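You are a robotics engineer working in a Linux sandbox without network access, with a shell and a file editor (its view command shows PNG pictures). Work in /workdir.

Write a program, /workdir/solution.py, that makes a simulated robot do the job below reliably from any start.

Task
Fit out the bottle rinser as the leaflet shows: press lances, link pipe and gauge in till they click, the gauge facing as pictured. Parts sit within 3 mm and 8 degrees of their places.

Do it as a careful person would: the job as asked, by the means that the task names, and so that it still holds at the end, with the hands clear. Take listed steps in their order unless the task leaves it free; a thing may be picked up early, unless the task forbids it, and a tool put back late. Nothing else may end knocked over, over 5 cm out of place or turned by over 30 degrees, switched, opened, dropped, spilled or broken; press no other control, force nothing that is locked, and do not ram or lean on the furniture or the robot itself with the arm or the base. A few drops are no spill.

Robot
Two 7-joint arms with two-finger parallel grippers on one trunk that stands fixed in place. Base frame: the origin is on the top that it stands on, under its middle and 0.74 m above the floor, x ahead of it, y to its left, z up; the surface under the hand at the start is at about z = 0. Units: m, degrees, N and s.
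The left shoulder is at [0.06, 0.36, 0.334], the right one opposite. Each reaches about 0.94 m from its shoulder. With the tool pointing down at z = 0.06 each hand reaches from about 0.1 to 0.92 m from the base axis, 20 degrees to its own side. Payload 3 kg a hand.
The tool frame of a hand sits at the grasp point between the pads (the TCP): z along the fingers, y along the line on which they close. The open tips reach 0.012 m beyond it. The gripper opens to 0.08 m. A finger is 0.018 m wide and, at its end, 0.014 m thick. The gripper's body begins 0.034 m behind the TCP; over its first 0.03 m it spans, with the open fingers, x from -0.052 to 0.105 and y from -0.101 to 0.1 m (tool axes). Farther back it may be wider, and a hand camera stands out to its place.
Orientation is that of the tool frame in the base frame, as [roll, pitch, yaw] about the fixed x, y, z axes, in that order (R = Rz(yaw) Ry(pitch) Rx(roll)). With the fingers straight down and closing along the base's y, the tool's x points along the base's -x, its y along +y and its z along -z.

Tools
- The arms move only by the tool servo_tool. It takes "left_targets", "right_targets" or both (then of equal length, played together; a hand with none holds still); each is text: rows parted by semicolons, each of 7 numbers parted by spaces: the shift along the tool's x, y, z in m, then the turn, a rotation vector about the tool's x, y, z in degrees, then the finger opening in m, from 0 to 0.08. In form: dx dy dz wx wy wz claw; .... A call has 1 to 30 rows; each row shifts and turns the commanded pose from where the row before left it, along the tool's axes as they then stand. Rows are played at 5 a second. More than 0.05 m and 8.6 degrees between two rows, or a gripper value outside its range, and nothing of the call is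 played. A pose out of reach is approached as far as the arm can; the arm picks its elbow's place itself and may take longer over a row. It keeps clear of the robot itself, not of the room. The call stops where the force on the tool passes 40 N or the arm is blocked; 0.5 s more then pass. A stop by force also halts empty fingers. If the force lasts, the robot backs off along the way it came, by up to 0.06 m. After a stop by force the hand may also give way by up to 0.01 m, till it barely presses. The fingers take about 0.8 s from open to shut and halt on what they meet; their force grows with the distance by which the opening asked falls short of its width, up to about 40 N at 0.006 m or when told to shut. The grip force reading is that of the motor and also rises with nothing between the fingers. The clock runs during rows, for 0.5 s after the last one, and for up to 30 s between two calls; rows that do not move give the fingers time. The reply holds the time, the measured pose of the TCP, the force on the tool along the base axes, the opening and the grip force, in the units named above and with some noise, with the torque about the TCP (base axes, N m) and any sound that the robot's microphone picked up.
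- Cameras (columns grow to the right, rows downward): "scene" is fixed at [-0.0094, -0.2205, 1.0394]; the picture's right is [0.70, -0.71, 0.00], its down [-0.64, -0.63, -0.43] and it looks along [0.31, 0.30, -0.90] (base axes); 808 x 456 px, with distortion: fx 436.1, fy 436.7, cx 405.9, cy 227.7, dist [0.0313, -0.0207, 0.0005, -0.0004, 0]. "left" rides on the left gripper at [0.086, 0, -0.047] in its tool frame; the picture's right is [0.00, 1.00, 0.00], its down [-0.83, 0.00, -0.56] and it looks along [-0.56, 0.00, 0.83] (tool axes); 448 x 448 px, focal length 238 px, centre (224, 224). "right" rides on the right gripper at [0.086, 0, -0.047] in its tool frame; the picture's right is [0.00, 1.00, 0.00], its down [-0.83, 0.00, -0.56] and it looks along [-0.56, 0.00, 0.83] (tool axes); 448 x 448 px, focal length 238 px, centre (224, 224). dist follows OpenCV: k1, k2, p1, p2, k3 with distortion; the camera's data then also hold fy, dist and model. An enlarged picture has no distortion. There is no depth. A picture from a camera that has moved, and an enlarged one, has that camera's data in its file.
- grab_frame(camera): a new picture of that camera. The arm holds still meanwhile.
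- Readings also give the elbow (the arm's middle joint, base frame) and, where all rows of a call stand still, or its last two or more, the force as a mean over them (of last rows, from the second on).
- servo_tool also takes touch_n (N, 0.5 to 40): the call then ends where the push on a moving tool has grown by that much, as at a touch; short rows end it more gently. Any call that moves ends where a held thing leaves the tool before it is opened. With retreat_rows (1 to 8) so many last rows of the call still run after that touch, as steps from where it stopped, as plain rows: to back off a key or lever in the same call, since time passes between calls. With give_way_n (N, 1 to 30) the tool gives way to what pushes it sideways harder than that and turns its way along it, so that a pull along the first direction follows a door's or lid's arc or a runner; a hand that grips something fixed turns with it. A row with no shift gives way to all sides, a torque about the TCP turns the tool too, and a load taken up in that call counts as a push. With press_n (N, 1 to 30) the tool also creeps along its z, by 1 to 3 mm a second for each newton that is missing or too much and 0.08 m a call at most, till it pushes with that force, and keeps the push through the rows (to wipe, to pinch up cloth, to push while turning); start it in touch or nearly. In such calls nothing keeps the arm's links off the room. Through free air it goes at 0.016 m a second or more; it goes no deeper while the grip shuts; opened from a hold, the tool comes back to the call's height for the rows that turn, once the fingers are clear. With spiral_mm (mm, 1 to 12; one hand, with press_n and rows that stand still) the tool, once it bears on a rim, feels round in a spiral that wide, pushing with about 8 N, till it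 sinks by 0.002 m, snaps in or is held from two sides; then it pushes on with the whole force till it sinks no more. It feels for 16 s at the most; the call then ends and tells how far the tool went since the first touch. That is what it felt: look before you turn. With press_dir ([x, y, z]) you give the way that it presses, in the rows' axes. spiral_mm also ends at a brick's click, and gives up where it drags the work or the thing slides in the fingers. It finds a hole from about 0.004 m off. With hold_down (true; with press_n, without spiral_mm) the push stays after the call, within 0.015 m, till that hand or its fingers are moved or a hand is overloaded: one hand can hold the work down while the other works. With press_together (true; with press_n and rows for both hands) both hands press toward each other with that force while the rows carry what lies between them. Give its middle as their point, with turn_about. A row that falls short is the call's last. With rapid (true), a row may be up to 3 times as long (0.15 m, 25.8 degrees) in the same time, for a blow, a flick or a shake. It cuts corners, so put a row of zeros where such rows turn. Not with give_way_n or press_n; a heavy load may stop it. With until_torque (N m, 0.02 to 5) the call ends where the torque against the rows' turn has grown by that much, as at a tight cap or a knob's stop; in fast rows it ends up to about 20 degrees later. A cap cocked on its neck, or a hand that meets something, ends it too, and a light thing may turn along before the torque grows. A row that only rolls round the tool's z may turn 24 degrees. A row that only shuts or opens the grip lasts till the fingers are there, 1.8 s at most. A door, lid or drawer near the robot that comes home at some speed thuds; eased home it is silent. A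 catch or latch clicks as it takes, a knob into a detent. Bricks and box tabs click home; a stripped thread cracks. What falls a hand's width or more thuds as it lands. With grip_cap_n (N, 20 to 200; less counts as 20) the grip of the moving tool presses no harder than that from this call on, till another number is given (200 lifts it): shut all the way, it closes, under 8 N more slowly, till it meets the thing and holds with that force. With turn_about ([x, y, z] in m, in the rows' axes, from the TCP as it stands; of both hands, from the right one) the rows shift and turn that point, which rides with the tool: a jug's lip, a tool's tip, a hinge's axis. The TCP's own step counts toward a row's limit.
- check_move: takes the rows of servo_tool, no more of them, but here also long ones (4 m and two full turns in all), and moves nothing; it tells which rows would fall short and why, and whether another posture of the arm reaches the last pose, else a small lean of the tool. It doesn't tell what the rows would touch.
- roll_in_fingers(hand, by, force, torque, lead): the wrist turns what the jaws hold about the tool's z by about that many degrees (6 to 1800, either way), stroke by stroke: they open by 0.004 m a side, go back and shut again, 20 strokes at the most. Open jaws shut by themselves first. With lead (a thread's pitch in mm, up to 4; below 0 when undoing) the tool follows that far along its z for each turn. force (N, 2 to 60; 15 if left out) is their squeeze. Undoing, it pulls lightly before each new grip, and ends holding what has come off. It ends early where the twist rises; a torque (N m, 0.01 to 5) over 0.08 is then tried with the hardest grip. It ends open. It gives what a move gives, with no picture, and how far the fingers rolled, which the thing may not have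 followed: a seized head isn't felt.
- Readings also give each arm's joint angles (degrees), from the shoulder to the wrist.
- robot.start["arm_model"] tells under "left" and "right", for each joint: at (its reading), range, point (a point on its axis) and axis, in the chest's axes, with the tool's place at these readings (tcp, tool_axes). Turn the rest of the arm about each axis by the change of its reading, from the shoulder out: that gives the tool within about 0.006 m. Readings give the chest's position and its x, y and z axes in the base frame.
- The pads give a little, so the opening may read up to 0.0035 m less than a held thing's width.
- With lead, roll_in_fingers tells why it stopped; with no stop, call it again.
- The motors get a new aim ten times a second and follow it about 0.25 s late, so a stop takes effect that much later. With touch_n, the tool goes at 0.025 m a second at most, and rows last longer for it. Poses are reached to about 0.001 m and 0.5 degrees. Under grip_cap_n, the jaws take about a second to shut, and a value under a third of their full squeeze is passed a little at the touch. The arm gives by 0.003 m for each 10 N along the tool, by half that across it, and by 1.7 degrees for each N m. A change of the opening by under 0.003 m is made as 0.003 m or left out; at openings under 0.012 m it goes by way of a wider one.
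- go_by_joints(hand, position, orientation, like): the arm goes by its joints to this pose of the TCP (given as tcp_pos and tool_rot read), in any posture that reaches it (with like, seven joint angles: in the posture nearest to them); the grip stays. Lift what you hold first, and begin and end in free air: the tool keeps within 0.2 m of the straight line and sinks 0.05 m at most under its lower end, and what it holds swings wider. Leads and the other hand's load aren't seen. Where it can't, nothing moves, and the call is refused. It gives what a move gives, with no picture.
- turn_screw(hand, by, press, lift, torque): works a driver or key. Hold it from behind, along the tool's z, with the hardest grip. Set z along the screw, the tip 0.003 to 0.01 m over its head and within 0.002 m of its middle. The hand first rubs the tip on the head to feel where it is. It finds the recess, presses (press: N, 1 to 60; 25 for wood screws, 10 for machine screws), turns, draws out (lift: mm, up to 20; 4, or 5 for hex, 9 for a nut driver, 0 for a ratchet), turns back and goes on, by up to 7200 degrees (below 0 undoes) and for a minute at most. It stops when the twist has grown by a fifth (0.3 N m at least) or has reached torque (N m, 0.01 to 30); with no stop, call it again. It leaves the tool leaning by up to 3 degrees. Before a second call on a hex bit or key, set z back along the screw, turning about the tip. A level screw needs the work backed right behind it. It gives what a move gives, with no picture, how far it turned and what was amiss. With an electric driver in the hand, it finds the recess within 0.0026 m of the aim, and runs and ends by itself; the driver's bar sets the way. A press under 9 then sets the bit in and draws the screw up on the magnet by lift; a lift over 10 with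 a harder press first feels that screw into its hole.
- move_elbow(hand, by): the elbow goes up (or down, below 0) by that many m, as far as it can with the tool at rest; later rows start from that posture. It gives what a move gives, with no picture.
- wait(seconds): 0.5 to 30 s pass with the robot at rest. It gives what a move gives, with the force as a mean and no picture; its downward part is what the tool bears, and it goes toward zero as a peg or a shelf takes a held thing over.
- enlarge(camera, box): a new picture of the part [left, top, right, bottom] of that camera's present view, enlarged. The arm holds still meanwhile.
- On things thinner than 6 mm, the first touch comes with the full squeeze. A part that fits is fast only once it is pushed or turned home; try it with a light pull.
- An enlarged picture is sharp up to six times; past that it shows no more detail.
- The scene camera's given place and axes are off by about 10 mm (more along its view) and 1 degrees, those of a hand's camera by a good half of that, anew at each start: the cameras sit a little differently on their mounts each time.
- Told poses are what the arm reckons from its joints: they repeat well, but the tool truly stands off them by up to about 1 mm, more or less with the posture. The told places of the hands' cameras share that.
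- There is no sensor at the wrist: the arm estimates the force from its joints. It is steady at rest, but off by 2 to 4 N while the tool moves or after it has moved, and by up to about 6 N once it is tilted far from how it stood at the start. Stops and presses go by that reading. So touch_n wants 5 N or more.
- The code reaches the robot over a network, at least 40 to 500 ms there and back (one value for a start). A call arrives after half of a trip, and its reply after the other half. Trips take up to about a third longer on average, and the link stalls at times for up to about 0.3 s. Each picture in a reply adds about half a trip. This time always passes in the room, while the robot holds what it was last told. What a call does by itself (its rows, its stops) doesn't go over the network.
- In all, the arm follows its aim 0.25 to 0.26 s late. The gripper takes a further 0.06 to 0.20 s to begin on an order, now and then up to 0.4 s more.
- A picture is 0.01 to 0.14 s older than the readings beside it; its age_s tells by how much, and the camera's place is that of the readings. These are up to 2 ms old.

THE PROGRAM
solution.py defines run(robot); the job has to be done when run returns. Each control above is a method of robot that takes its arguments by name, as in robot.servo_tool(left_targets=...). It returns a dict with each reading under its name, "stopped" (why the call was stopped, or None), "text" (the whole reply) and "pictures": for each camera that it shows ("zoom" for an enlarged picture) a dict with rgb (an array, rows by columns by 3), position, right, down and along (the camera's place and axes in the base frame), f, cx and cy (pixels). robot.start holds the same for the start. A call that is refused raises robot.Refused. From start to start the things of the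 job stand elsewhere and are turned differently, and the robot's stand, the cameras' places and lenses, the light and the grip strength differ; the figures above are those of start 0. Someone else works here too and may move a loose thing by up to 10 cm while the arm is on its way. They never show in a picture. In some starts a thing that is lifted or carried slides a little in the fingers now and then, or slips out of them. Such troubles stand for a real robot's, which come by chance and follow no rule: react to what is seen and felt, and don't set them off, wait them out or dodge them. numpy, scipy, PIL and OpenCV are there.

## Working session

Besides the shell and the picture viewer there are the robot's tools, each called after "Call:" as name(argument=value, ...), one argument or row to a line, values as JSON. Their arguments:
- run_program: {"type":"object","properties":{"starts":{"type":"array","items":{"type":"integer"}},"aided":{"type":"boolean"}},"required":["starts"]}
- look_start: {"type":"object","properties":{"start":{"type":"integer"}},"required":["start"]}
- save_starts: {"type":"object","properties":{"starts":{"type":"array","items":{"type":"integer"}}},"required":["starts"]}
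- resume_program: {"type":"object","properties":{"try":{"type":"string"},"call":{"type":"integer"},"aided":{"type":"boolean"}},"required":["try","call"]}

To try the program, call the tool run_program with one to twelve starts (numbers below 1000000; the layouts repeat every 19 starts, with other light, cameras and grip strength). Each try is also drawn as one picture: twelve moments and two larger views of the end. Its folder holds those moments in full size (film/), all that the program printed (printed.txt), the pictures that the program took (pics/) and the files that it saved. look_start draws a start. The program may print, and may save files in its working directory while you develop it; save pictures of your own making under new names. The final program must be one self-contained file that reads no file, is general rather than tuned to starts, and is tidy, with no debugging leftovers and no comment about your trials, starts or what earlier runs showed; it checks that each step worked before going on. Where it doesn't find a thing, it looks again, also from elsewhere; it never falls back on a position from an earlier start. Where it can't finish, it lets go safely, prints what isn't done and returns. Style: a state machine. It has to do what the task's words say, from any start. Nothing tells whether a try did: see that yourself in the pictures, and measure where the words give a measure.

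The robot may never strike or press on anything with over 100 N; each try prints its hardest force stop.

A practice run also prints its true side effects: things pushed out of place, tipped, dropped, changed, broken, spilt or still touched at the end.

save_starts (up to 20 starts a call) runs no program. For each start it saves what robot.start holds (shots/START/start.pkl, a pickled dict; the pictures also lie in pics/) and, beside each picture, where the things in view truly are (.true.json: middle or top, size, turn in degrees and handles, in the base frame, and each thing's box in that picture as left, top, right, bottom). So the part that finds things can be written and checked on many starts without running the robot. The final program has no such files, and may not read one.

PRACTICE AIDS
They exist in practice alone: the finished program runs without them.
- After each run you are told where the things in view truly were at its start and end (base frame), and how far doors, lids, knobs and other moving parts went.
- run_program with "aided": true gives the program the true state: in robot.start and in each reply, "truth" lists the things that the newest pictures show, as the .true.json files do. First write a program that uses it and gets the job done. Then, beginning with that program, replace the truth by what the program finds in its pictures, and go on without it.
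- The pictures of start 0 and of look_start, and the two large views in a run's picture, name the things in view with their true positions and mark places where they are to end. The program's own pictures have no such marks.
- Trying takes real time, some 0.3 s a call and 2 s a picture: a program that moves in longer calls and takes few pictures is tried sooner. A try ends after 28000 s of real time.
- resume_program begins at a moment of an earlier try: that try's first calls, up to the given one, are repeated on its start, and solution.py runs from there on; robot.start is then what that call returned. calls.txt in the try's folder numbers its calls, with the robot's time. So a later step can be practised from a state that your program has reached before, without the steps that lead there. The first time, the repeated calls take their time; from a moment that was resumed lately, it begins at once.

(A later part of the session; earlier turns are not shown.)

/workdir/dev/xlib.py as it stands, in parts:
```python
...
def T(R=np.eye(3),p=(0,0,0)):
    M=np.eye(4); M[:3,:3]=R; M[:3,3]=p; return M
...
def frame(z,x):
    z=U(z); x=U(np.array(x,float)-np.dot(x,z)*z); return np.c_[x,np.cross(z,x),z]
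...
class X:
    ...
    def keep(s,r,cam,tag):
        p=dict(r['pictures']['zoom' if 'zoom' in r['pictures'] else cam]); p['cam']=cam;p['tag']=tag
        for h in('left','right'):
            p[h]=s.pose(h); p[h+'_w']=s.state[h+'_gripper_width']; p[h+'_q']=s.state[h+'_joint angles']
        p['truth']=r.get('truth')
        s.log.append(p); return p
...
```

```bash
cd /workdir; sed -i "s/p\[h\]=s.pose(h);/p['T'+h]=s.pose(h);/" dev/xlib.py; python3 - <<'E'
import pickle,numpy as np
from scipy.spatial.transform import Rotation as Rot
np.set_printoptions(precision=4,suppress=True,linewidth=200)
for r in('005','004'):
  L=pickle.load(open(f'runs/{r}_start6/log.pkl','rb'))
  for p in L:
    p['Tleft']=p.pop('left');p['Tright']=p['right'];p['right']=np.cross(p['down'],p['along'])
    h=p['cam']
    if h=='scene': continue
    M=p['T'+h]; R=M[:3,:3]
    print(h,p['tag'],1000*R.T@(p['position']-M[:3,3]),R.T@p['along'],R.T@p['right'],p['f'],p['age_s'])
  pickle.dump(L,open(f'runs/{r}_start6/log2.pkl','wb'))
E
```

```text
right pan [ 86.8573  -0.7183 -46.8252] [-0.563   0.0013  0.8265] [ 0.0002  1.     -0.0014] 447.3 0.036
right pan [ 87.1626   0.1414 -46.9883] [-0.5632  0.0002  0.8262] [-0.0006  1.     -0.0007] 447.3 0.053
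right pan [ 86.4834   1.402  -47.0859] [-0.5628 -0.0016  0.8267] [-0.0011  1.0001  0.0011] 449.2 0.048
right pan [ 86.6013  -0.3162 -46.4062] [-0.5633  0.0013  0.8263] [-0.0001  1.     -0.0016] 560.3 0.037
right pan [ 85.8922  -1.4751 -47.152 ] [-0.5613  0.0008  0.8275] [-0.0001  0.9999 -0.001 ] 447.3 0.034
right pan [ 85.0003  -1.3421 -47.3439] [-0.561  -0.      0.8278] [0.0002 1.     0.0002] 445.4 0.024
right pan [ 86.8789  -0.6727 -47.1198] [-0.5631  0.0012  0.8263] [-0.0004  1.     -0.0017] 381.5 0.026
right cup [ 85.4434  -0.9382 -46.6976] [-0.5616  0.0004  0.8274] [-0.0003  1.0001 -0.0008] 1157.1 0.051
right cup [ 84.901   -1.0527 -47.2135] [-0.5624 -0.0003  0.8269] [-0.0006  1.     -0.0001] 1086.2 0.026
right gauge [ 86.6819  -0.8782 -46.692 ] [-0.562   0.0015  0.8272] [-0.0003  1.     -0.002 ] 729.1 0.026
right gauge [ 86.592    1.2935 -47.3026] [-0.5624 -0.0007  0.8269] [-0.0006  1.0001  0.0005] 739.2 0.031
right link [ 86.5014   0.954  -46.9525] [-0.5625 -0.0012  0.8268] [-0.0016  0.9999  0.0004] 933.8 0.03
right lance [ 86.5093   1.1441 -47.3565] [-0.5635 -0.0007  0.826 ] [-0.0005  0.9999  0.0004] 682.4 0.038
right link [ 86.5093   1.1441 -47.3565] [-0.5636 -0.0007  0.8261] [-0.0006  1.      0.0004] 831.6 0.034
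right lance [ 86.4603   1.0231 -47.5519] [-0.5637 -0.      0.826 ] [0.0002 1.     0.0002] 618.9 0.039
left pan [ 85.6166   0.2049 -46.3052] [-0.562   0.0008  0.8271] [-0.0005  1.     -0.0013] 449.2 0.028
left pan [ 85.7828   0.5457 -46.2438] [-0.5632  0.0003  0.8263] [-0.0003  1.     -0.0006] 447.3 0.042
left pan [ 85.1342   0.4389 -46.4891] [-0.563  -0.0007  0.8264] [-0.0015  0.9999 -0.0002] 447.3 0.042
left pan [ 85.6215   0.6417 -46.2494] [-0.5624  0.0005  0.8269] [-0.0005  1.     -0.0009] 557.3 0.025
left pan [ 86.3652  -0.1598 -46.1542] [-0.5624  0.001   0.8268] [ 0.0002  0.9999 -0.0011] 449.2 0.019
left pan [ 86.324   -0.4748 -46.303 ] [-0.5623 -0.0008  0.8269] [-0.0006  1.      0.0005] 447.3 0.027
left pan [ 86.2125   0.2735 -46.2655] [-0.5631  0.0007  0.8263] [ 0.      0.9999 -0.0008] 380.2 0.029
left pads [ 86.8729  -0.2305 -47.2393] [-0.5613 -0.0008  0.8276] [-0.0006  1.      0.0006] 1004.2 0.033
left hand [ 86.8167  -0.2305 -47.1566] [-0.5613 -0.0008  0.8276] [-0.0006  1.      0.0006] 288.5 0.039
left pads [ 86.8167  -0.2305 -47.1566] [-0.5612 -0.0008  0.8276] [-0.0007  1.      0.0005] 1438.5 0.039
left pads [ 86.8735  -0.0305 -47.2388] [-0.5613 -0.0008  0.8276] [-0.0007  1.      0.0005] 1438.5 0.033
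left hand [ 86.9204  -0.5398 -47.1679] [-0.5615 -0.002   0.8275] [-0.0012  1.      0.0016] 305.0 0.045
right own [ 87.1045  -0.3093 -47.3478] [-0.5624  0.0002  0.8268] [-0.0011  1.     -0.001 ] 560.3 0.047
right own [ 87.2522  -0.1271 -47.1855] [-0.563  -0.0005  0.8264] [-0.0009  1.      0.    ] 532.2 0.027
right gauge top [ 86.6157  -0.3766 -46.4974] [-0.5616 -0.0014  0.8274] [-0.0007  1.      0.0012] 1023.6 0.03
right gauge side [ 86.6312  -0.8176 -47.2203] [-0.5604 -0.      0.8282] [0.0007 1.0001 0.0005] 994.9 0.044
right pan top [ 85.9262  -0.7276 -46.4551] [-0.5636  0.001   0.826 ] [-0.002   1.     -0.0026] 351.3 0.041
right  [ 86.1732  -0.5254 -46.2873] [-0.5645  0.0011  0.8254] [-0.0021  1.     -0.0028] 1438.5 0.037
right  [ 86.3121  -0.525  -46.3136] [-0.5648  0.0011  0.8253] [-0.0021  1.     -0.0028] 917.7 0.033
right pan side [ 86.8215  -0.8462 -47.5413] [-0.5602  0.0002  0.8283] [-0.0004  1.     -0.0006] 407.9 0.036
right  [ 86.6061  -0.8454 -47.6013] [-0.559   0.      0.8292] [-0.0003  1.     -0.0002] 994.9 0.032
right cup top [ 86.5323  -0.7574 -46.5537] [-0.5636 -0.003   0.8261] [-0.0019  1.      0.0023] 1237.8 0.034
right cup side [ 86.866   -0.8058 -48.2074] [-0.5609  0.0005  0.8279] [-0.0009  0.9999 -0.0012] 1438.5 0.054
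left link top [ 85.5482   1.0457 -46.5182] [-0.5633 -0.0003  0.8263] [-0.      1.0001  0.0003] 1169.8 0.034
left lance side [ 86.3592   0.772  -46.1226] [-0.5629 -0.0005  0.8266] [-0.0007  1.0001  0.0001] 1054.0 0.03
left  [ 86.4675   0.6243 -46.2853] [-0.5624 -0.0008  0.8269] [-0.0009  1.      0.0004] 865.4 0.049
left hand y [ 87.1814  -0.4829 -47.5119] [-0.5611  0.0005  0.8278] [ 0.0008  1.     -0.0001] 419.1 0.031
left  [ 87.2376  -0.5831 -47.5944] [-0.5609  0.0017  0.8279] [ 0.002   1.     -0.0008] 1108.9 0.027
left  [ 86.875   -0.2337 -47.2391] [-0.5607 -0.0019  0.828 ] [-0.0015  1.      0.0014] 419.1 0.018
left  [ 86.875   -0.2337 -47.2391] [-0.5607 -0.0019  0.828 ] [-0.0015  1.      0.0013] 959.0 0.027
left  [ 87.0137  -0.2326 -47.17  ] [-0.5622 -0.002   0.827 ] [-0.0015  1.      0.0014] 959.0 0.03
right  [ 86.2177   1.2175 -47.2527] [-0.5634 -0.0012  0.8263] [-0.0015  1.0001  0.0003] 237.6 0.033
```

```bash
cd /workdir; cat > dev/cal1.py <<'E'
import pickle,sys,numpy as np,cv2
sys.path.insert(0,'dev')
from xlib import *
from scipy.optimize import least_squares
from scipy.ndimage import gaussian_filter1d
L=pickle.load(open('runs/005_start6/log2.pkl','rb'))
def told(p):
    R=np.c_[p['right'],p['down'],p['along']]; u,_,v=np.linalg.svd(R); return T(u@v,p['position'])
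def ex(v): return T(Rot.from_rotvec(v[3:6]).as_matrix(),v[:3])
def proj(p,C,X):
    q=(X-C[:3,3])@C[:3,:3]; return q[:,:2]/q[:,2:]*p['f']+[p['cx'],p['cy']]
S0=np.array([[.030,-.075],[.030,0],[.030,.075],[-.030,-.03],[-.030,.03],[-.030,.075]])
def draw(p,C,Xs,k=2):
    im=cv2.resize(np.clip(p['rgb'][:,:,::-1]*1.5,0,255).astype(np.uint8),None,fx=k,fy=k,interpolation=cv2.INTER_CUBIC)
    for u in proj(p,C,Xs): cv2.circle(im,(int(u[0]*k*8-4),int(u[1]*k*8-4)),6,(0,255,0),-1,shift=3)
    return im
if __name__=='__main__':
    a=np.linspace(0,2*np.pi,24,endpoint=False); ring=np.c_[np.cos(a),np.sin(a),0*a]
    X=np.vstack([np.r_[s+[0.381,0.0],0.054]+ring*r for s in S0 for r in(0.005,0.0095)])
    ims=[draw(L[i],told(L[i]),X,1) for i in(0,1,2,3,4,5,6,7,15,16,17,18)]
    cv2.imwrite('pics/a.png',np.vstack([np.hstack(ims[k:k+4]) for k in(0,4,8)]))
E
python3 dev/cal1.py
```

```text
(no output)
```

View /workdir/pics/a.png

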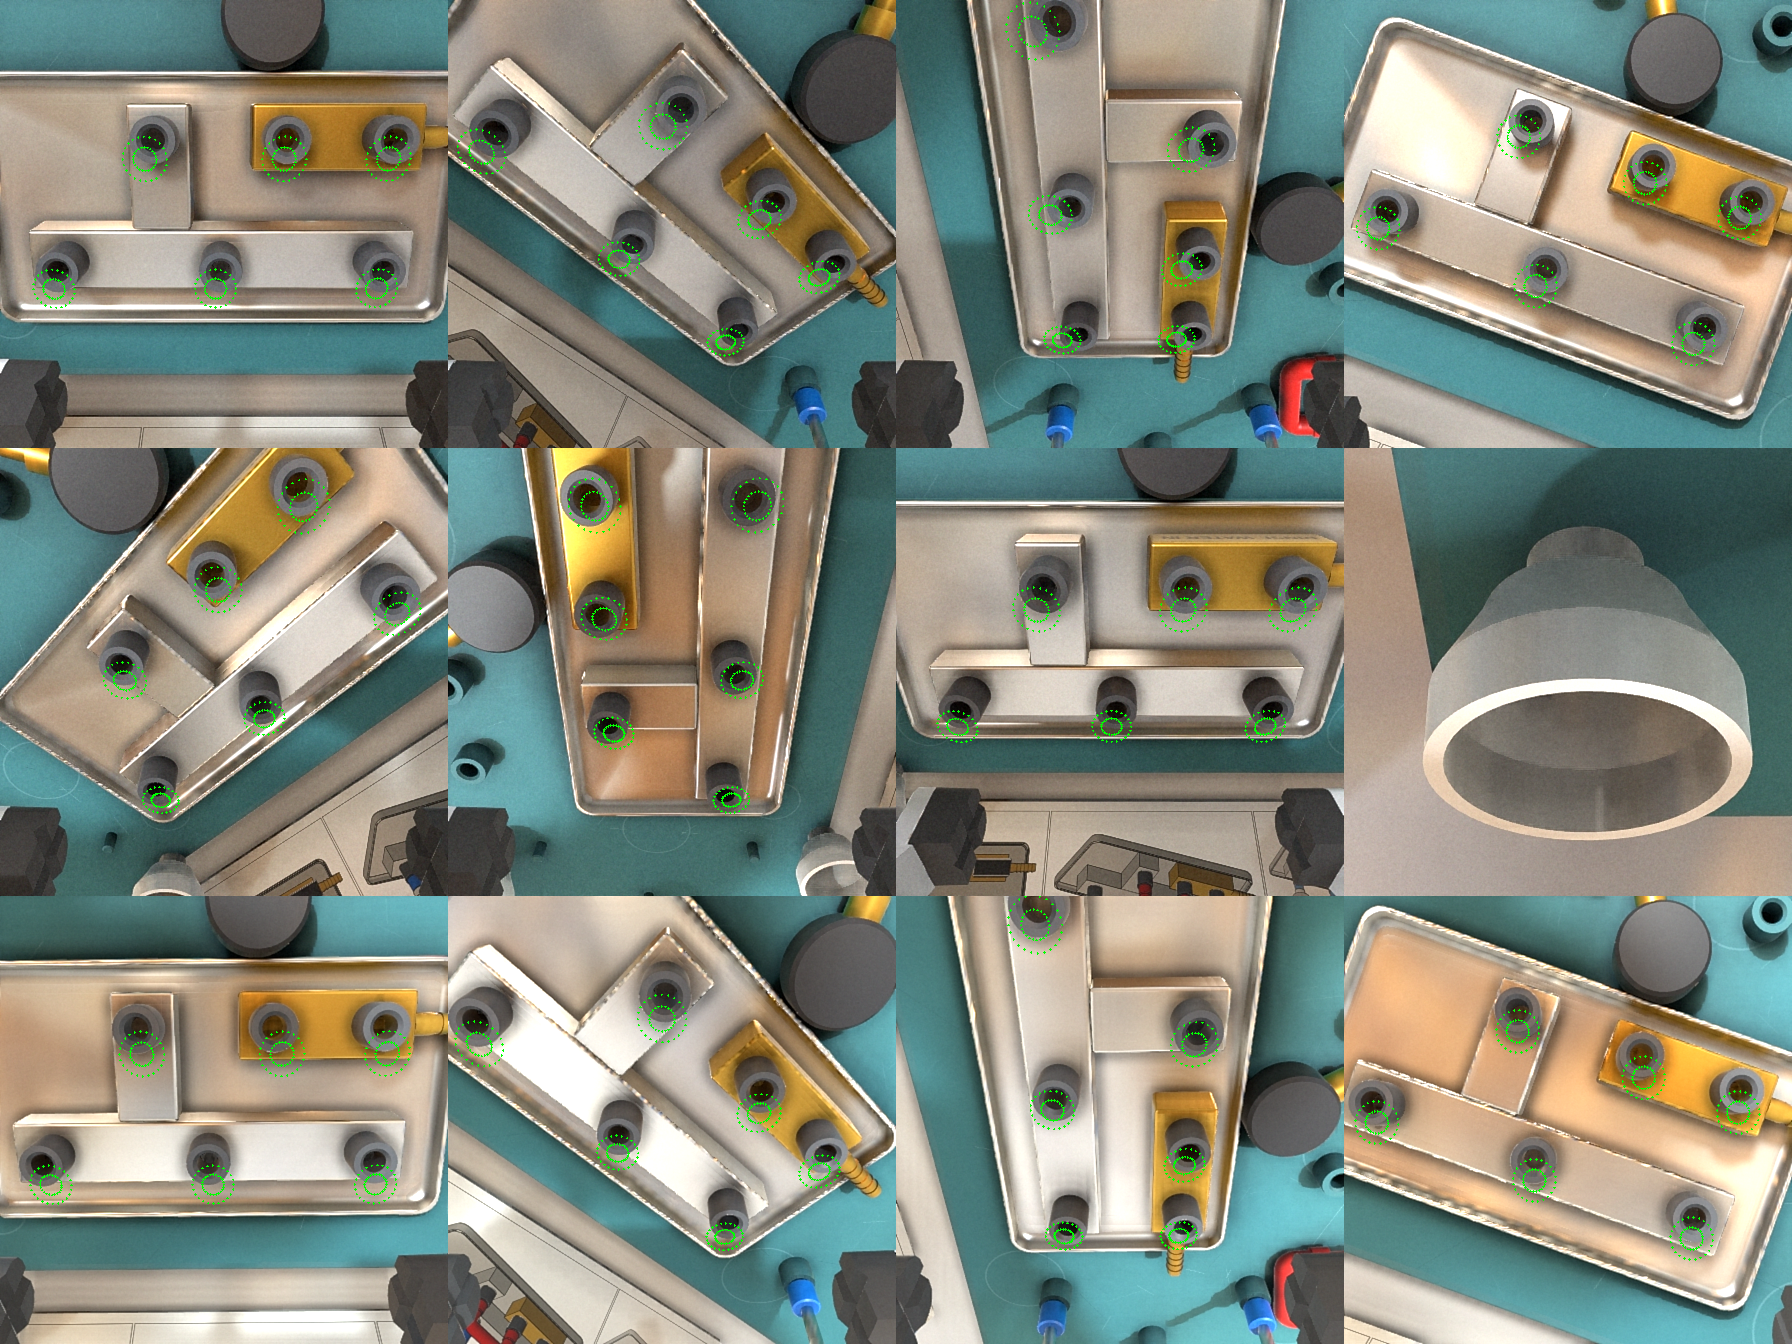

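```bash
cd /workdir; mkdir -p src; cat > src/a_base.py <<'E'
"""Fits out the bottle rinser: three lances, a neck cup on each, the link pipe, the gauge."""
import itertools

import cv2
import numpy as np
from scipy.ndimage import gaussian_filter1d, maximum_filter
from scipy.spatial.transform import Rotation

MM = 0.001
EX, EY, EZ = np.eye(3)
HANDS = ("left", "right")


# ---------------------------------------------------------------- poses

def unit(v):
    v = np.asarray(v, float)
    return v / (np.linalg.norm(v, axis=-1, keepdims=True) + 1e-12)


def pose(R=None, p=(0, 0, 0)):
    M = np.eye(4)
    M[:3, :3] = np.eye(3) if R is None else R
    M[:3, 3] = p
    return M


def turn(axis, degrees):
    return Rotation.from_rotvec(unit(axis) * np.radians(degrees)).as_matrix()


def axes(z, x):
    """The rotation with this z axis whose x axis is nearest to x."""
    z = unit(z)
    x = unit(np.asarray(x, float) - np.dot(x, z) * z)
    return np.column_stack([x, np.cross(z, x), z])


def inverse(M):
    return pose(M[:3, :3].T, -M[:3, :3].T @ M[:3, 3])


def place(M, points):
    return np.asarray(points, float) @ M[:3, :3].T + M[:3, 3]


def local(M, points):
    return (np.asarray(points, float) - M[:3, 3]) @ M[:3, :3]


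def shifted(M, by):
    return pose(M[:3, :3], M[:3, 3] + by)


def small(v):
    """The pose for a shift v[:3] and a rotation vector v[3:]."""
    return pose(cv2.Rodrigues(np.array(v[3:], float))[0], v[:3])


def twist(M):
    return np.r_[M[:3, 3], Rotation.from_matrix(M[:3, :3]).as_rotvec()]


def angle(a, b):
    return np.degrees(np.arccos(np.clip(np.dot(unit(a), unit(b)), -1, 1)))


def apart(A, B):
    """Distance (m) and angle (degrees) between two poses."""
    v = twist(inverse(A) @ B)
    return np.linalg.norm(v[:3]), np.degrees(np.linalg.norm(v[3:]))


def between(A, B, share):
    w = twist(inverse(A) @ B)[3:]
    return pose(A[:3, :3] @ cv2.Rodrigues(w * share)[0], A[:3, 3] + share * (B[:3, 3] - A[:3, 3]))

E
cat > src/b_shapes.py <<'E'

# ---------------------------------------------------------------- solids (sizes given in mm)

class Turned:
    """A solid of revolution. The profile lists (radius, height, colour of the next face)
    outward along the bottom, up the side and inward along the top."""
    CELL = 0.25 * MM

    def __init__(self, profile, at=(0, 0, 0), axis=EZ):
        self.rz = np.array([p[:2] for p in profile], float) * MM
        self.colours = [p[2] for p in profile]
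        self.frame = pose(axes(axis, EX), np.array(at) * MM)
        self.edges = np.roll(self.rz, -1, 0) - self.rz
        self.normals = unit(self.edges[:, ::-1] * [1, -1])
        self.low = self.rz[:, 1].min() - 4 * MM
        size = ((self.rz.max(0) + 4 * MM - [0, self.low]) / self.CELL).astype(int)
        mask = np.zeros(size[::-1], np.uint8)
        corners = np.round((self.rz - [0, self.low]) / self.CELL * 16).astype(np.int32)
        cv2.fillPoly(mask, [corners], 1, shift=4)
        inner, outer = (cv2.distanceTransform(m, cv2.DIST_L2, 5) for m in (mask, 1 - mask))
        self.field = (outer - np.maximum(inner - 1, 0)) * self.CELL

    def distance(self, points):
        q = local(self.frame, points)
        r, z = np.hypot(q[..., 0], q[..., 1]) / self.CELL, (q[..., 2] - self.low) / self.CELL
        i, j = np.clip(z, 0, self.field.shape[0] - 1), np.minimum(r, self.field.shape[1] - 1)
        return self.field[(i + .5).astype(int), (j + .5).astype(int)] + np.hypot(z - i, r - j) * self.CELL

    def faces(self):
        return [k for k in range(len(self.rz)) if self.rz[k, 0] + self.edges[k, 0] / 2 > 0]

    def surface(self, step):
        """Points, normals and colours all over the solid."""
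        out = []
        for k in self.faces():
            n = max(1, round(np.linalg.norm(self.edges[k]) / step))
            for r, z in self.rz[k] + np.outer((np.arange(n) + .5) / n, self.edges[k]):
                ring = circle(max(6, round(2 * np.pi * r / step)))
                out.append((place(self.frame, ring * r + z * EZ),
                            (ring * self.normals[k, 0] + self.normals[k, 1] * EZ) @ self.frame[:3, :3].T,
                            [self.colours[k]] * len(ring)))
        return out

    def outline(self, eye, step):
        """Points of the edges seen from eye: place, tangent, outward normal, colour inside."""
        eye = local(self.frame, eye)
        out = []
        for k, (r, z) in enumerate(self.rz):
            if r == 0 or not (self.colours[k] and self.colours[k - 1]):
                continue
            ring = circle(max(10, round(2 * np.pi * r / step)))
            points = ring * r + z * EZ
            before, after = (ring * n[0] + n[1] * EZ for n in self.normals[[k - 1, k]])
            sees_before, sees_after = (np.sum(n * (eye - points), 1) > 0 for n in (before, after))
            bend = self.edges[k - 1, 0] * self.edges[k, 1] - self.edges[k - 1, 1] * self.edges[k, 0]
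            rim = (sees_before != sees_after) & (bend > 0)
            marked = self.colours[k] != self.colours[k - 1]
            crease = sees_before & sees_after & (marked or self.normals[k - 1] @ self.normals[k] < 0.2)
            colour = np.where(crease, "", np.where(sees_before, self.colours[k - 1], self.colours[k]))
            keep = rim | crease
            out.append((points[keep], np.cross(EZ, ring[keep]), (before + after)[keep], colour[keep]))
        for k in self.faces():
            (nr, nz), (r, z) = self.normals[k], self.rz[k]
            n = round(np.linalg.norm(self.edges[k]) / step)
            if nr < 0.1 or n == 0 or not self.colours[k]:
                continue
            cosine = (nr * r + nz * (z - eye[2])) / (nr * np.hypot(*eye[:2]) + 1e-12)
            for side in (-1, 1) if abs(cosine) < 0.98 else ():
                a = np.arctan2(eye[1], eye[0]) + side * np.arccos(cosine)
                plane = np.array([[np.cos(a), np.sin(a), 0], EZ])
                points = (self.rz[k] + np.outer((np.arange(n) + .5) / n, self.edges[k])) @ plane
                out.append((points, np.tile(unit(self.edges[k]) @ plane, (n, 1)),
                            np.tile(self.normals[k] @ plane, (n, 1)), [self.colours[k]] * n))
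        R = self.frame[:3, :3]
        return [(place(self.frame, p), t @ R.T, n @ R.T, c) for p, t, n, c in out]


class Tube:
    """A bent pipe along a path in the x-z plane."""

    def __init__(self, path, radius, colour):
        self.path, self.radius, self.colour = np.array(path, float) * MM, radius * MM, colour

    def distance(self, points):
        best = np.inf
        for a, b in zip(self.path, self.path[1:]):
            share = np.clip((points - a) @ (b - a) / np.sum((b - a) ** 2), 0, 1)
            best = np.minimum(best, np.linalg.norm(points - a - share[..., None] * (b - a), axis=-1))
        return best - self.radius

    def spine(self, step):
        run = np.r_[0, np.cumsum(np.linalg.norm(np.diff(self.path, axis=0), axis=1))]
        n = round(run[-1] / step)
        at = (np.arange(n) + .5) / n * run[-1]
        back, middle, ahead = (np.column_stack([np.interp(at + d, run, c) for c in self.path.T])
                               for d in (-MM, 0, MM))
        return middle, unit(ahead - back)

    def surface(self, step):
        middle, along = self.spine(step)
        normals = [c * EY + s * np.cross(along, EY)
                   for c, s, _ in circle(max(6, round(2 * np.pi * self.radius / step)))]
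        return [(middle + self.radius * n, n, [self.colour] * len(n)) for n in normals]

    def outline(self, eye, step):
        middle, along = self.spine(step)
        toward = (eye - middle) - np.sum((eye - middle) * along, 1)[:, None] * along
        cosine = np.minimum(self.radius / np.linalg.norm(toward, axis=1), 1)[:, None]
        sideways = np.sqrt(1 - cosine ** 2) * np.cross(along, unit(toward))
        normals = [cosine * unit(toward) + side * sideways for side in (-1, 1)]
        return [(middle + self.radius * n, along, n, [self.colour] * len(n)) for n in normals]


class Block:
    """A box that hides and obstructs; its edges aren't used for fitting."""

    def __init__(self, x, y, z, colour=""):
        spans = np.array([x, y, z], float) * MM
        self.middle, self.half, self.colour = spans.mean(1), np.ptp(spans, axis=1) / 2, colour

    def distance(self, points):
        q = np.abs(points - self.middle) - self.half
        return np.linalg.norm(np.maximum(q, 0), axis=-1) + np.minimum(q.max(-1), 0)

    def surface(self, step):
        grid = np.array(list(itertools.product(
            *(np.linspace(-1, 1, int(np.ceil(2 * h / step)) + 1) for h in self.half))))
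        grid = grid[np.abs(grid).max(1) == 1]
        flat = np.sum(np.abs(grid) == 1, 1) == 1
        return [(self.middle + grid * self.half, unit(np.trunc(grid)), np.where(flat, self.colour, ""))]

    def outline(self, eye, step):
        return []


def circle(n):
    a = np.arange(n) * 2 * np.pi / n
    return np.column_stack([np.cos(a), np.sin(a), np.zeros(n)])


def joined(pieces):
    return [np.concatenate(column) for column in zip(*pieces)]


class Shape:
    """A union of solids."""

    def __init__(self, *solids, step=3 * MM):
        self.solids = solids
        points, normals, colours = joined([p for s in solids for p in s.surface(step)])
        outer = self.distance(points) > -0.5 * MM
        self.points, self.normals, self.colours = points[outer], normals[outer], colours[outer]
        self.middle = (self.points.min(0) + self.points.max(0)) / 2
        self.radius = np.linalg.norm(self.points - self.middle, axis=1).max() + step / 2

    def distance(self, points):
        return np.min([s.distance(points) for s in self.solids], axis=0)

    def hides(self, points, eye, grown=-0.3 * MM):
        """Which of the points lie behind this shape as seen from eye."""
        way = unit(eye - points)
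        nearest = np.sum((self.middle - points) * way, 1)
        at = np.maximum(nearest - self.radius, MM)
        end = np.minimum(nearest + self.radius, np.linalg.norm(eye - points, axis=1))
        passes = np.linalg.norm(points + nearest[:, None] * way - self.middle, axis=1) < self.radius
        hidden, open_rays = np.zeros(len(points), bool), np.flatnonzero(passes & (at < end))
        while len(open_rays):
            gap = self.distance(points[open_rays] + at[open_rays, None] * way[open_rays]) - grown
            hidden[open_rays[gap < 0]] = True
            at[open_rays] += np.maximum(gap, 1.5 * MM)
            open_rays = open_rays[(gap >= 0) & (at[open_rays] < end[open_rays])]
        return hidden

    def outline(self, eye, step):
        columns = joined([p for s in self.solids for p in s.outline(eye, step)])
        seen = ~self.hides(columns[0], eye) & (self.distance(columns[0]) > -0.3 * MM)
        return [c[seen] for c in columns]

E
cat > src/c_vision.py <<'E'

# ---------------------------------------------------------------- pictures

class View:
    """A picture of a hand camera. Its place follows the camera's present calibration."""
    BINS = 8

    def __init__(self, picture, tool, mount, blockers=()):
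        self.f, self.centre = picture["f"], np.array([picture["cx"], picture["cy"]]) - 0.5
        self.tool, self.mount, self.blockers = tool, mount, list(blockers)
        self.image = cv2.GaussianBlur(picture["rgb"].astype(np.float32), (0, 0), 0.7)
        self.tints = tints(self.image)
        self.responses = {}

    @property
    def camera(self):
        return self.tool @ self.mount

    def project(self, points):
        q = local(self.camera, points)
        depth = np.maximum(q[..., 2], MM)
        return q[..., :2] / depth[..., None] * self.f + self.centre, depth

    def within(self, pixels, margin=2):
        return np.all((pixels > margin) & (pixels < np.array(self.image.shape[1::-1]) - 1 - margin), -1)

    def shows(self, points, others=()):
        """Which points are in the picture and not behind a hand or one of the other things."""
        seen = self.within(self.project(points)[0])
        for shape, M, grown in self.blockers + [(s, M, -0.3 * MM) for s, M in others]:
            seen[seen] = ~shape.hides(local(M, points[seen]), local(M, self.camera[:3, 3]), grown)
        return seen

    def edges_of(self, shape, M, step, others=()):
        """The shape's visible edges: points (its frame), pixels, outward normals, colours."""
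        points, tangents, normals, colours = shape.outline(local(M, self.camera[:3, 3]), step)
        pixels = self.project(place(M, points))[0]
        along, out = (self.project(place(M, points + 0.1 * MM * d))[0] - pixels for d in (tangents, normals))
        across = unit(along[:, ::-1] * [1, -1])
        across *= np.where(np.sum(across * out, 1) < 0, -1, 1)[:, None]
        seen = self.shows(place(M, points), others)
        return points[seen], pixels[seen], across[seen], colours[seen]

    def response(self, spread):
        """For each direction, how clearly an edge of that direction passes within spread pixels."""
        if spread not in self.responses:
            gx, gy = (cv2.Sobel(np.log(self.image + 25), cv2.CV_32F, *d) / 8 for d in ((1, 0), (0, 1)))
            xx, xy, yy = (np.sum(a * b, 2) for a, b in ((gx, gx), (gx, gy), (gy, gy)))
            strength, way = np.sqrt(xx + yy), 0.5 * np.arctan2(2 * xy, xx - yy)
            clear = strength ** 2 / (strength ** 2 + max(0.03, 3 * np.median(strength)) ** 2)
            clear *= strength / (cv2.dilate(strength, np.ones((3, 3))) + 1e-6)
            disc = cv2.getStructuringElement(cv2.MORPH_ELLIPSE, (2 * spread + 1,) * 2)
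            self.responses[spread] = np.array(
                [cv2.dilate(clear * np.cos(way - np.pi * k / self.BINS) ** 12, disc) for k in range(self.BINS)],
                np.float16)
        return self.responses[spread]

    def nearest_edges(self, pixels, across, colours, reach):
        """Offsets (pixels) along the normals to the likeliest edges, and how clear those are."""
        pace = max(0.5, reach / 16)
        offsets = np.arange(-np.ceil(reach / pace) - 5, np.ceil(reach / pace) + 6) * pace
        line = pixels[:, None] + offsets[:, None] * across[:, None]
        along = (across[:, ::-1] * [1, -1])[:, None] * 1.5

        def sample(image):
            return sum(cv2.remap(image, (line + k * along).astype(np.float32), None, cv2.INTER_LINEAR,
                                 borderMode=cv2.BORDER_REPLICATE) for k in (-1, 0, 1)) / 3

        profile = sample(self.image)
        slope = np.linalg.norm(gaussian_filter1d(profile, max(1, 0.7 / pace), axis=1, order=1), axis=2) / pace
        clear = slope / (slope + 0.03 * (profile.mean(2) + 25))
        merit = clear * np.exp(-0.5 * (offsets / reach) ** 2)
        for colour in VIVID:
            rows = colours == colour
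            if rows.any():
                tint, k = sample(self.tints[colour])[rows], max(1, round(2 / pace))
                merit[rows] *= 0.4 + 0.6 * np.clip(np.roll(tint, k, 1) - np.roll(tint, -k, 1), -0.5, 1)
        peaks = (slope >= np.roll(slope, 1, 1)) & (slope > np.roll(slope, -1, 1)) & (np.abs(offsets) <= reach)
        best, rows = np.argmax(merit * peaks, 1).clip(1, len(offsets) - 2), np.arange(len(pixels))
        a, b, c = (slope[rows, best + k] for k in (-1, 0, 1))
        found = offsets[best] + pace * np.clip(0.5 * (a - c) / (a - 2 * b + c - 1e-9), -0.5, 0.5)
        return found, peaks[rows, best] * np.clip((clear[rows, best] - 0.25) / 0.45, 0, 1)


VIVID = ("red", "blue", "brass")


def tints(image):
    """For each colour of the parts, how well each pixel fits it, from 0 to 1."""
    r, g, b = cv2.split(image + 6)
    top, low = np.maximum(np.maximum(r, g), b), np.minimum(np.minimum(r, g), b)

    def ramp(v, zero, one):
        return np.clip((v - zero) / (one - zero), 0, 1).astype(np.float32)

    teal = ramp(1 - r / np.minimum(g, b), 0.12, 0.25) * ramp(b / g, 1.45, 1.25) * ramp(b / g, 0.6, 0.75)
    plain = ramp(1 - low / top, 0.55, 0.35) * (1 - teal)
    return {"red": ramp(1 - np.maximum(g, b) / r, 0.35, 0.55) * ramp((g - b) / r, 0.25, 0.15),
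            "blue": ramp(b / g, 1.25, 1.5) * ramp(1 - r / b, 0.35, 0.5),
            "brass": ramp(1 - b / np.minimum(r, g), 0.3, 0.5) * ramp(g / r, 0.4, 0.55),
            "teal": teal, "plain": plain}


def agreement(view, shape, M, shifts, spread, others=()):
    """How well the edges and colours of the view fit the shape at M moved by each of the shifts."""
    anchor = place(M, shape.middle)
    centre, depth = view.project(anchor)
    moves = view.project(anchor + shifts)[0] - centre
    _, pixels, across, _ = view.edges_of(shape, M, shape.radius / 14, others)
    if len(pixels) < 15:
        return np.zeros(len(shifts)), np.zeros(len(shifts))
    response = view.response(int(np.clip(round(spread * view.f / depth), 1, 8)))
    bins = np.round(np.arctan2(across[:, 1], across[:, 0]) / np.pi * view.BINS).astype(int) % view.BINS
    at = np.round(pixels + moves[:, None]).astype(int)
    inside = view.within(at, 0)
    at *= inside[..., None]
    score = np.sum(response[bins, at[..., 1], at[..., 0]] * inside, 1, dtype=np.float32) / len(pixels)
    return score, inside.mean(1)


def fit(shape, M, views, reaches, others=(), prior=None):
    """Moves the shape till its edges lie on those of the views.

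    prior is (pose, tolerances of its six freedoms in the base axes). Gives the pose, the share
    of edge points that were met, and the information matrix of the pose."""
    met, information = 0.0, np.zeros((6, 6))
    for reach in reaches:
        matches = []
        for view in views:
            scale = view.f / view.project(place(M, shape.middle))[1]
            points, pixels, across, colours = view.edges_of(shape, M, max(MM, 3 / scale, reach / 2), others)
            if len(points) > 5:
                found, clear = view.nearest_edges(pixels, across, colours, max(2.0, reach * scale))
                matches.append((view, points, pixels + found[:, None] * across, across, clear,
                                max(2.0, reach * scale), max(1.0, 0.3 * MM * scale)))
        if not matches:
            return M, 0.0, information
        for squeeze in (1.0, 0.7, 0.5, 0.4):
            pivot, information, pull, hits = place(M, shape.middle), np.zeros((6, 6)), np.zeros(6), []
            for view, points, targets, across, clear, span, noise in matches:
                world = place(M, points)
                pixels, depth = view.project(world)
                miss = np.sum((targets - pixels) * across, 1)
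                push = np.column_stack([across * view.f, -np.sum(across * (pixels - view.centre), 1)])
                push = push / depth[:, None] @ view.camera[:3, :3].T
                J = np.hstack([push, np.cross(world - pivot, push)])
                weight = clear * np.clip(1 - (miss / max(1.3 * span * squeeze, 1.5)) ** 2, 0, 1) ** 2
                weight /= max(noise, span / 3) ** 2 * 4
                information += J.T @ (J * weight[:, None])
                pull += J.T @ (miss * weight)
                hits.append((np.abs(miss) < max(1.0, 1.5 * noise)) * np.minimum(2 * clear, 1))
            stiffness = information + np.diag([1 / 0.01 ** 2] * 3 + [1 / 0.3 ** 2] * 3)
            if prior:
                expected, tolerances = prior
                off = np.r_[place(expected, shape.middle) - pivot, twist(expected @ inverse(M))[3:]]
                stiffness += np.diag(1 / np.square(tolerances))
                pull += off / np.square(tolerances)
            M = pose(p=pivot) @ small(np.linalg.solve(stiffness, pull)) @ pose(p=-pivot) @ M
            met = np.concatenate(hits).mean()
    return M, met, information

E
cat > dev/dv.py <<'E'
import sys,pickle,glob,os,time,json
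import numpy as np,cv2
np.set_printoptions(precision=4,suppress=True,linewidth=180)
def load(files,g):
    for f in files: exec(compile(open('/workdir/src/'+f).read(),f,'exec'),g)
def told(p):
    R=np.c_[p['right'],p['down'],p['along']]; u,_,v=np.linalg.svd(R); M=np.eye(4);M[:3,:3]=u@v;M[:3,3]=p['position']; return M
def draw(view,items,k=1,gain=1.3,label='',others=(),step=0.0015):
    im=cv2.resize(np.clip(view.image[:,:,::-1]*gain,0,255).astype(np.uint8),None,fx=k,fy=k,interpolation=cv2.INTER_CUBIC)
    for shape,M in items:
        _,px,_,col=view.edges_of(shape,M,step,others)
        for u,c in zip(px,col):
            cv2.circle(im,(int(((u[0]+.5)*k-.5)*8),int(((u[1]+.5)*k-.5)*8)),5,(0,255,0) if c else (255,0,255),-1,cv2.LINE_AA,shift=3)
    cv2.putText(im,label,(4,14),0,0.45,(0,255,255),1)
    return im
def sheet(ims,c,fn='/workdir/pics/a.png'):
    ims=list(ims)
    h=max(i.shape[0] for i in ims);w=max(i.shape[1] for i in ims)
    ims=[np.pad(i,((0,h-i.shape[0]),(0,w-i.shape[1]),(0,0))) for i in ims]
    while len(ims)%c: ims.append(ims[0]*0)
    cv2.imwrite(fn,np.vstack([np.hstack(ims[k:k+c]) for k in range(0,len(ims),c)]))
E
cat > dev/cal2.py <<'E'
from dv import *
load(['a_base.py','b_shapes.py','c_vision.py'],globals())
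from scipy.optimize import least_squares
L=pickle.load(open('runs/005_start6/log2.pkl','rb'))
S0=np.array([[30,-75],[30,0],[30,75],[-30,-30],[-30,30],[-30,75.]])
def pan(S0,ro=9.5,ri=5,rc=6.5,h=16):
    return Shape(*[Turned([(ri,-h,'dark'),(ro,-h,'plain'),(ro,0,'plain'),(rc,0,'plain'),(ri,ri-rc,'dark')],at=(x,y,0)) for x,y in S0])
PAN=pan(S0)
res=[];ims=[]
for i,p in enumerate(L):
    if p['tag']!='pan': continue
    v=View(p,told(p),np.eye(4)); M=pose(p=[0.381,0,0.054])
    t=time.time()
    g=np.arange(-16,17,1.5)*MM; sh=np.array([[a,b,0] for a in g for b in g])
    best=max(((s.max(),z,s.argmax()) for z in(-.008,-.004,0,.004,.008) for s in [agreement(v,PAN,shifted(M,[0,0,z]),sh,MM)[0]]))
    M=shifted(M,sh[best[2]]+[0,0,best[1]])
    M,met,info=fit(PAN,M,[v],np.array([3,2,1.5,1,1,.7])*MM)
    print(i,p['cam'],round(best[0],2),round(met,2),M[:3,3]*1000,np.degrees(twist(M)[3:]),np.sqrt(np.diag(np.linalg.inv(info)))*1000,round(time.time()-t,1))
    res.append((p,M)); ims.append(draw(v,[(PAN,M)],2))
sheet([ims[0],ims[1]],2)
pickle.dump(res,open('dev/res.pkl','wb'))
E
PYTHONPATH=dev python3 dev/cal2.py
```

```text
Traceback (most recent call last):
  File "/workdir/dev/cal2.py", line 1, in <module>
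    from dv import *
  File "/workdir/dev/dv.py", line 2, in <module>
    import numpy as np,cv2
ModuleNotFoundError: No module named 'cv2'
```

View /workdir/pics/a.png

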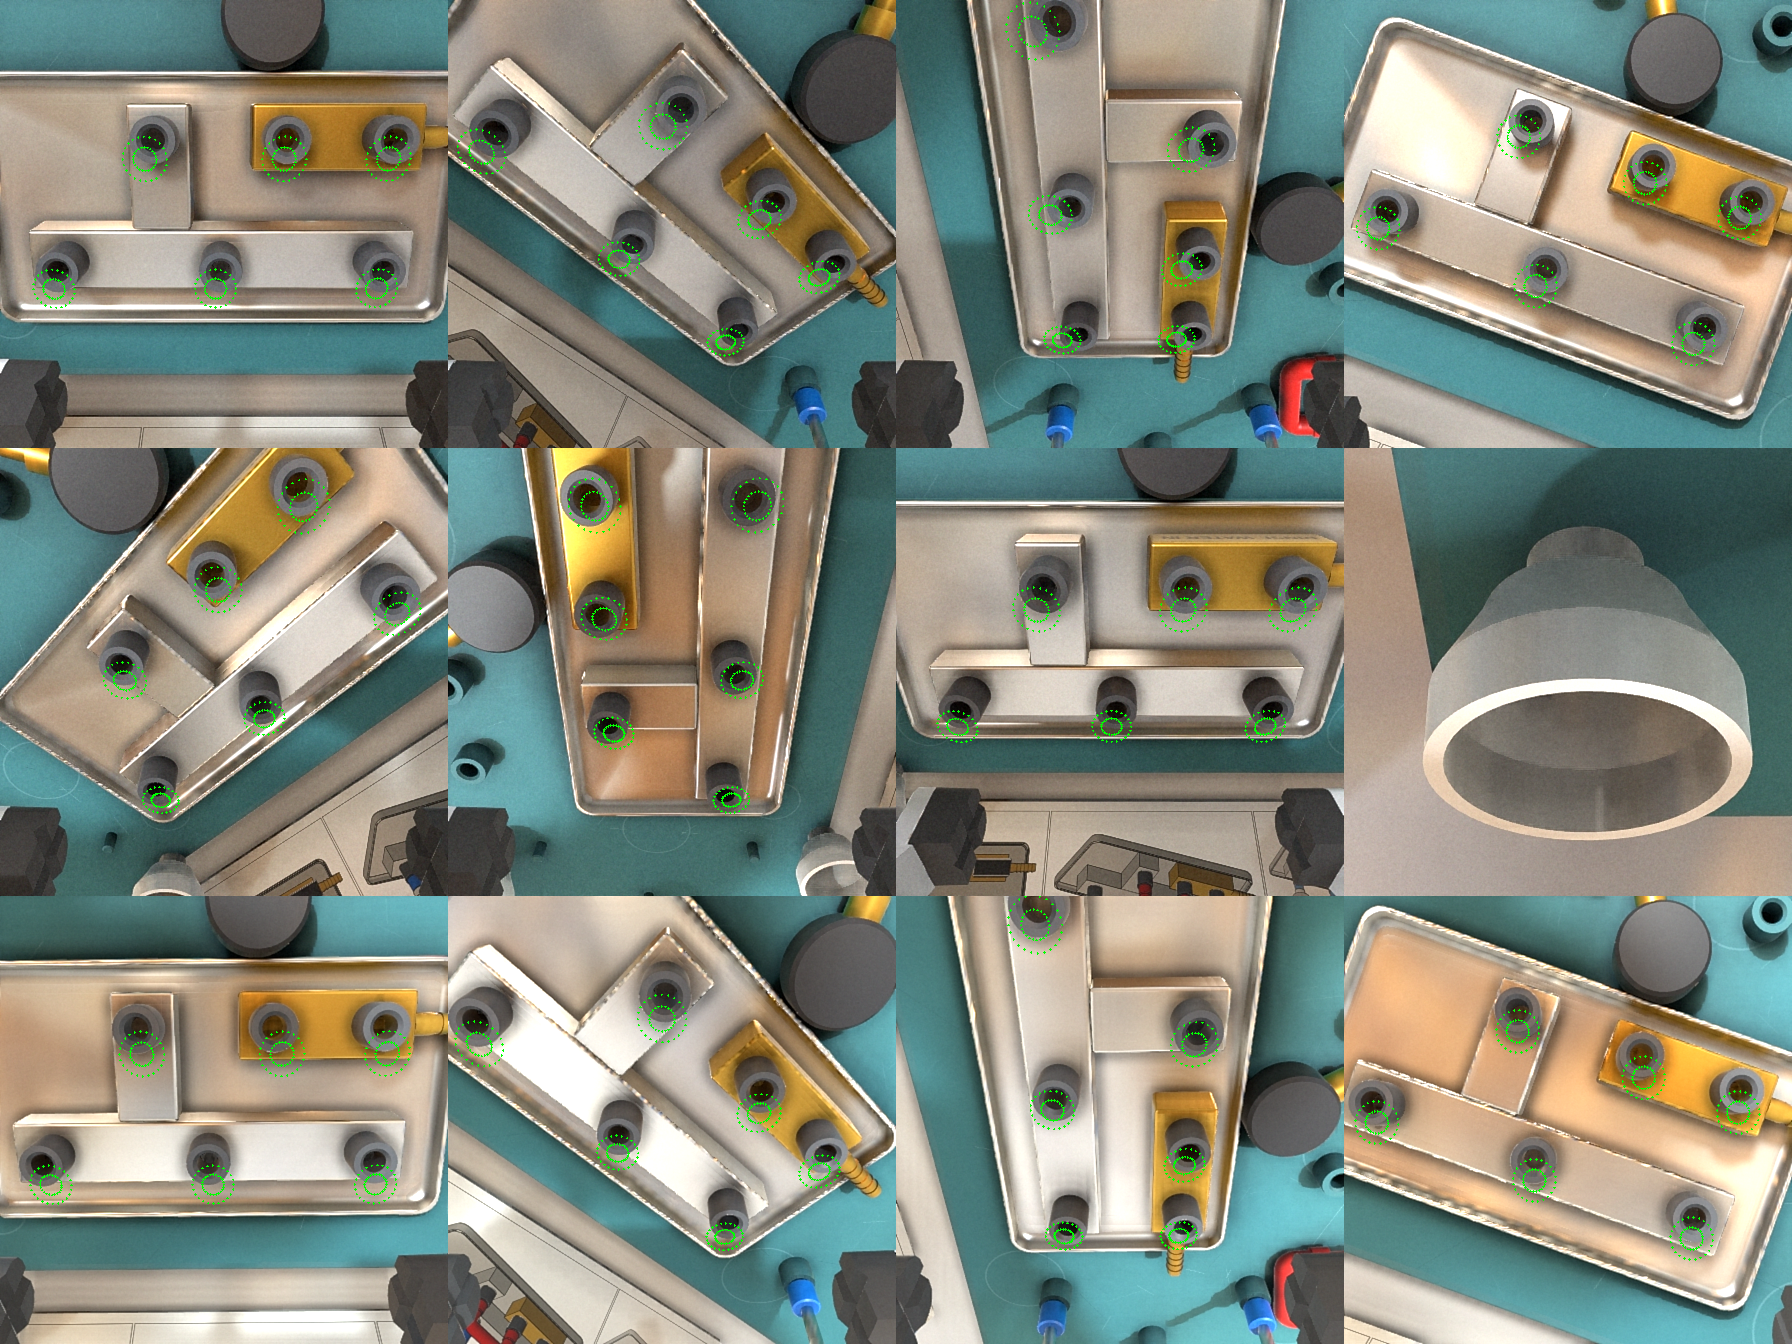

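```bash
cd /workdir; python3 dev/cal2.py
```

```text
0 right 0.68 0.82 [373.0316   1.398   55.0118] [1.9311 2.1307 0.4673] [0.0739 0.0797 0.2439 3.9984 6.5005 1.2233] 0.2
1 right 0.61 0.74 [371.1315  -0.9583  54.3348] [ 0.4683 -0.1542 -0.0236] [0.1043 0.1016 0.2345 3.3228 5.1215 1.5461] 0.2
2 right 0.62 0.79 [372.3809  -2.8955  53.6122] [ 0.5325 -0.6112 -0.0797] [0.0642 0.1391 0.324  4.1166 5.0466 1.2271] 0.2
3 right 0.68 0.75 [372.5175   1.5187  57.0321] [ 0.5818 -0.4975 -0.0532] [0.068  0.086  0.3019 5.6347 8.133  1.0085] 0.2
4 right 0.64 0.71 [374.4039   3.3838  53.7887] [ 0.4908 -2.3107  0.3102] [0.1069 0.0815 0.2424 3.4205 6.5779 1.4197] 0.2
5 right 0.66 0.79 [377.608    2.6244  53.8895] [ 0.0536 -1.2139 -0.0434] [0.0651 0.1037 0.2272 3.3537 5.5858 1.1261] 0.2
6 right 0.64 0.67 [370.9603   2.9395  55.5243] [-1.6758 -0.4424 -1.2001] [0.1336 0.0845 0.2548 3.3459 5.8108 1.7139] 0.2
15 left 0.64 0.73 [369.8451  -2.6482  57.993 ] [0.3843 0.7407 0.6236] [0.0762 0.1053 0.2425 4.4153 7.2886 1.2638] 0.2
16 left 0.73 0.67 [371.8203  -6.9861  57.9217] [-1.1307 -0.3909 -0.1989] [0.1371 0.1298 0.3296 3.4196 4.9159 1.4862] 0.2
17 left 0.69 0.74 [379.2167  -5.806   54.8704] [ 0.1507 -1.5713  0.4614] [0.0726 0.1426 0.3297 4.2026 5.134  1.3625] 0.2
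18 left 0.63 0.69 [372.4264  -3.5463  60.5444] [-0.0137 -0.0087  0.4746] [0.064  0.0876 0.2794 5.4747 7.7673 0.9423] 0.3
19 left 0.56 0.68 [365.5484   5.3838  61.0466] [ 2.0221 -0.3258  1.2277] [0.1218 0.1079 0.3067 3.4706 6.044  1.3328] 0.2
20 left 0.57 0.77 [372.2557   8.2202  55.5772] [ 0.4665 -0.8885  0.343 ] [0.0646 0.0931 0.2115 3.2486 5.4503 1.0898] 0.2
21 left 0.58 0.58 [366.1106  -2.1511  59.6484] [0.2827 0.8641 0.3933] [0.1145 0.0832 0.2386 3.8202 5.4671 1.8694] 0.2
```

```bash
cd /workdir; cat >> dev/dv.py <<'E'
def refine(G,fn,par,groups,iters=4,reach=0.0012,free=None,others=()):
    """groups: list of [views, pose]; fits the shape's numbers and the poses."""
    from scipy.spatial import cKDTree
    place,small,pose,fit=G['place'],G['small'],G['pose'],G['fit']
    par=dict(par); names=free or list(par)
    def resid(shape,M,v,tg,tn):
        _,px,ac,_=v.edges_of(shape,M,0.0005,others)
        _,i=cKDTree(np.c_[px,ac*8]).query(np.c_[tg,tn*8]); return np.sum((tg-px[i])*ac[i],1)
    for it in range(iters):
        shape=fn(**par); var=[fn(**{**par,n:par[n]+0.2}) for n in names]
        Js=[];rs=[];ws=[]
        for gi,g in enumerate(groups):
            for v in g[0]:
                M=g[1]; sc=v.f/v.project(place(M,shape.middle))[1]
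                _,px,ac,col=v.edges_of(shape,M,0.001,others)
                f,c=v.nearest_edges(px,ac,col,max(2,reach*sc)); tg=px+f[:,None]*ac
                r=resid(shape,M,v,tg,ac); J=np.zeros((len(r),len(names)+6*len(groups)))
                for k,s in enumerate(var): J[:,k]=np.clip(-(resid(s,M,v,tg,ac)-r)/0.2,-sc*.0012,sc*.0012)
                for k in range(6):
                    d=np.zeros(6); d[k]=0.0001 if k<3 else 0.002
                    J[:,len(names)+6*gi+k]=np.clip(-(resid(shape,M@small(d),v,tg,ac)-r)/0.1,-sc*.003,sc*.003)
                Js.append(J);rs.append(r);ws.append(c*np.clip(1-(r/max(2,reach*sc))**2,0,1)**2)
        J,r,w=np.vstack(Js),np.concatenate(rs),np.concatenate(ws); x=np.zeros(J.shape[1])
        for _ in range(8):
            ww=w/(1+((r-J@x)/0.6)**2); x=np.linalg.solve(J.T@(J*ww[:,None])+np.eye(len(x))*3,J.T@(ww*r))
        for k,n in enumerate(names): par[n]+=x[k]
        for gi,g in enumerate(groups):
            d=x[len(names)+6*gi:][:6]*[.001,.001,.001,.02,.02,.02]; g[1]=g[1]@small(d)
        print(it,'mad px %.2f'%np.median(np.abs(r[w>0.3])),{k:round(float(v),2) for k,v in par.items()})
    return par
E
cat > dev/cal3.py <<'E'
from dv import *
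load(['a_base.py','b_shapes.py','c_vision.py'],globals())
res=pickle.load(open('dev/res.pkl','rb'))
def pan(ro,ri,rc,h,dc,dx,y1,y2,y3,y4,y5):
    S0=[[30,-75],[30,y1],[30,75],[30-dx,y2],[30-dx,y3],[30-dx,y4]]
    return Shape(*[Turned([(ri,-h,'dark'),(ro,-h,'plain'),(ro,0,'plain'),(rc,0,'plain'),(ri,-dc,'dark')],at=(x,y,0)) for x,y in S0])
par=dict(ro=9.5,ri=5,rc=6.5,h=16,dc=1.5,dx=60,y1=0,y2=-30,y3=30,y4=75,y5=0)
groups=[[[View(p,told(p),np.eye(4))],M] for p,M in res]
par=refine(globals(),pan,par,groups[:8],iters=6,reach=0.0015)
sheet([draw(g[0][0],[(pan(**par),g[1])],2) for g in groups[:2]],2)
E
time python3 dev/cal3.py
```

```text
0 mad px 0.63 {'ro': 9.73, 'ri': 5.05, 'rc': 6.5, 'h': 17.07, 'dc': 1.79, 'dx': 59.79, 'y1': 0.08, 'y2': -29.72, 'y3': 29.29, 'y4': 74.95, 'y5': 0.0}
1 mad px 0.40 {'ro': 9.81, 'ri': 5.06, 'rc': 6.39, 'h': 17.22, 'dc': 1.82, 'dx': 59.72, 'y1': 0.03, 'y2': -29.23, 'y3': 28.87, 'y4': 74.89, 'y5': 0.0}
2 mad px 0.33 {'ro': 9.82, 'ri': 5.06, 'rc': 6.44, 'h': 17.25, 'dc': 1.82, 'dx': 59.71, 'y1': -0.01, 'y2': -28.96, 'y3': 28.75, 'y4': 74.86, 'y5': 0.0}
3 mad px 0.29 {'ro': 9.83, 'ri': 5.06, 'rc': 6.44, 'h': 17.27, 'dc': 1.82, 'dx': 59.71, 'y1': -0.02, 'y2': -28.9, 'y3': 28.73, 'y4': 74.87, 'y5': 0.0}
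4 mad px 0.30 {'ro': 9.83, 'ri': 5.06, 'rc': 6.44, 'h': 17.28, 'dc': 1.81, 'dx': 59.73, 'y1': -0.03, 'y2': -28.87, 'y3': 28.75, 'y4': 74.89, 'y5': 0.0}
5 mad px 0.28 {'ro': 9.83, 'ri': 5.06, 'rc': 6.44, 'h': 17.27, 'dc': 1.8, 'dx': 59.73, 'y1': -0.03, 'y2': -28.86, 'y3': 28.75, 'y4': 74.89, 'y5': 0.0}
real	0m9.721s
user	0m10.450s
sys	0m0.168s
```

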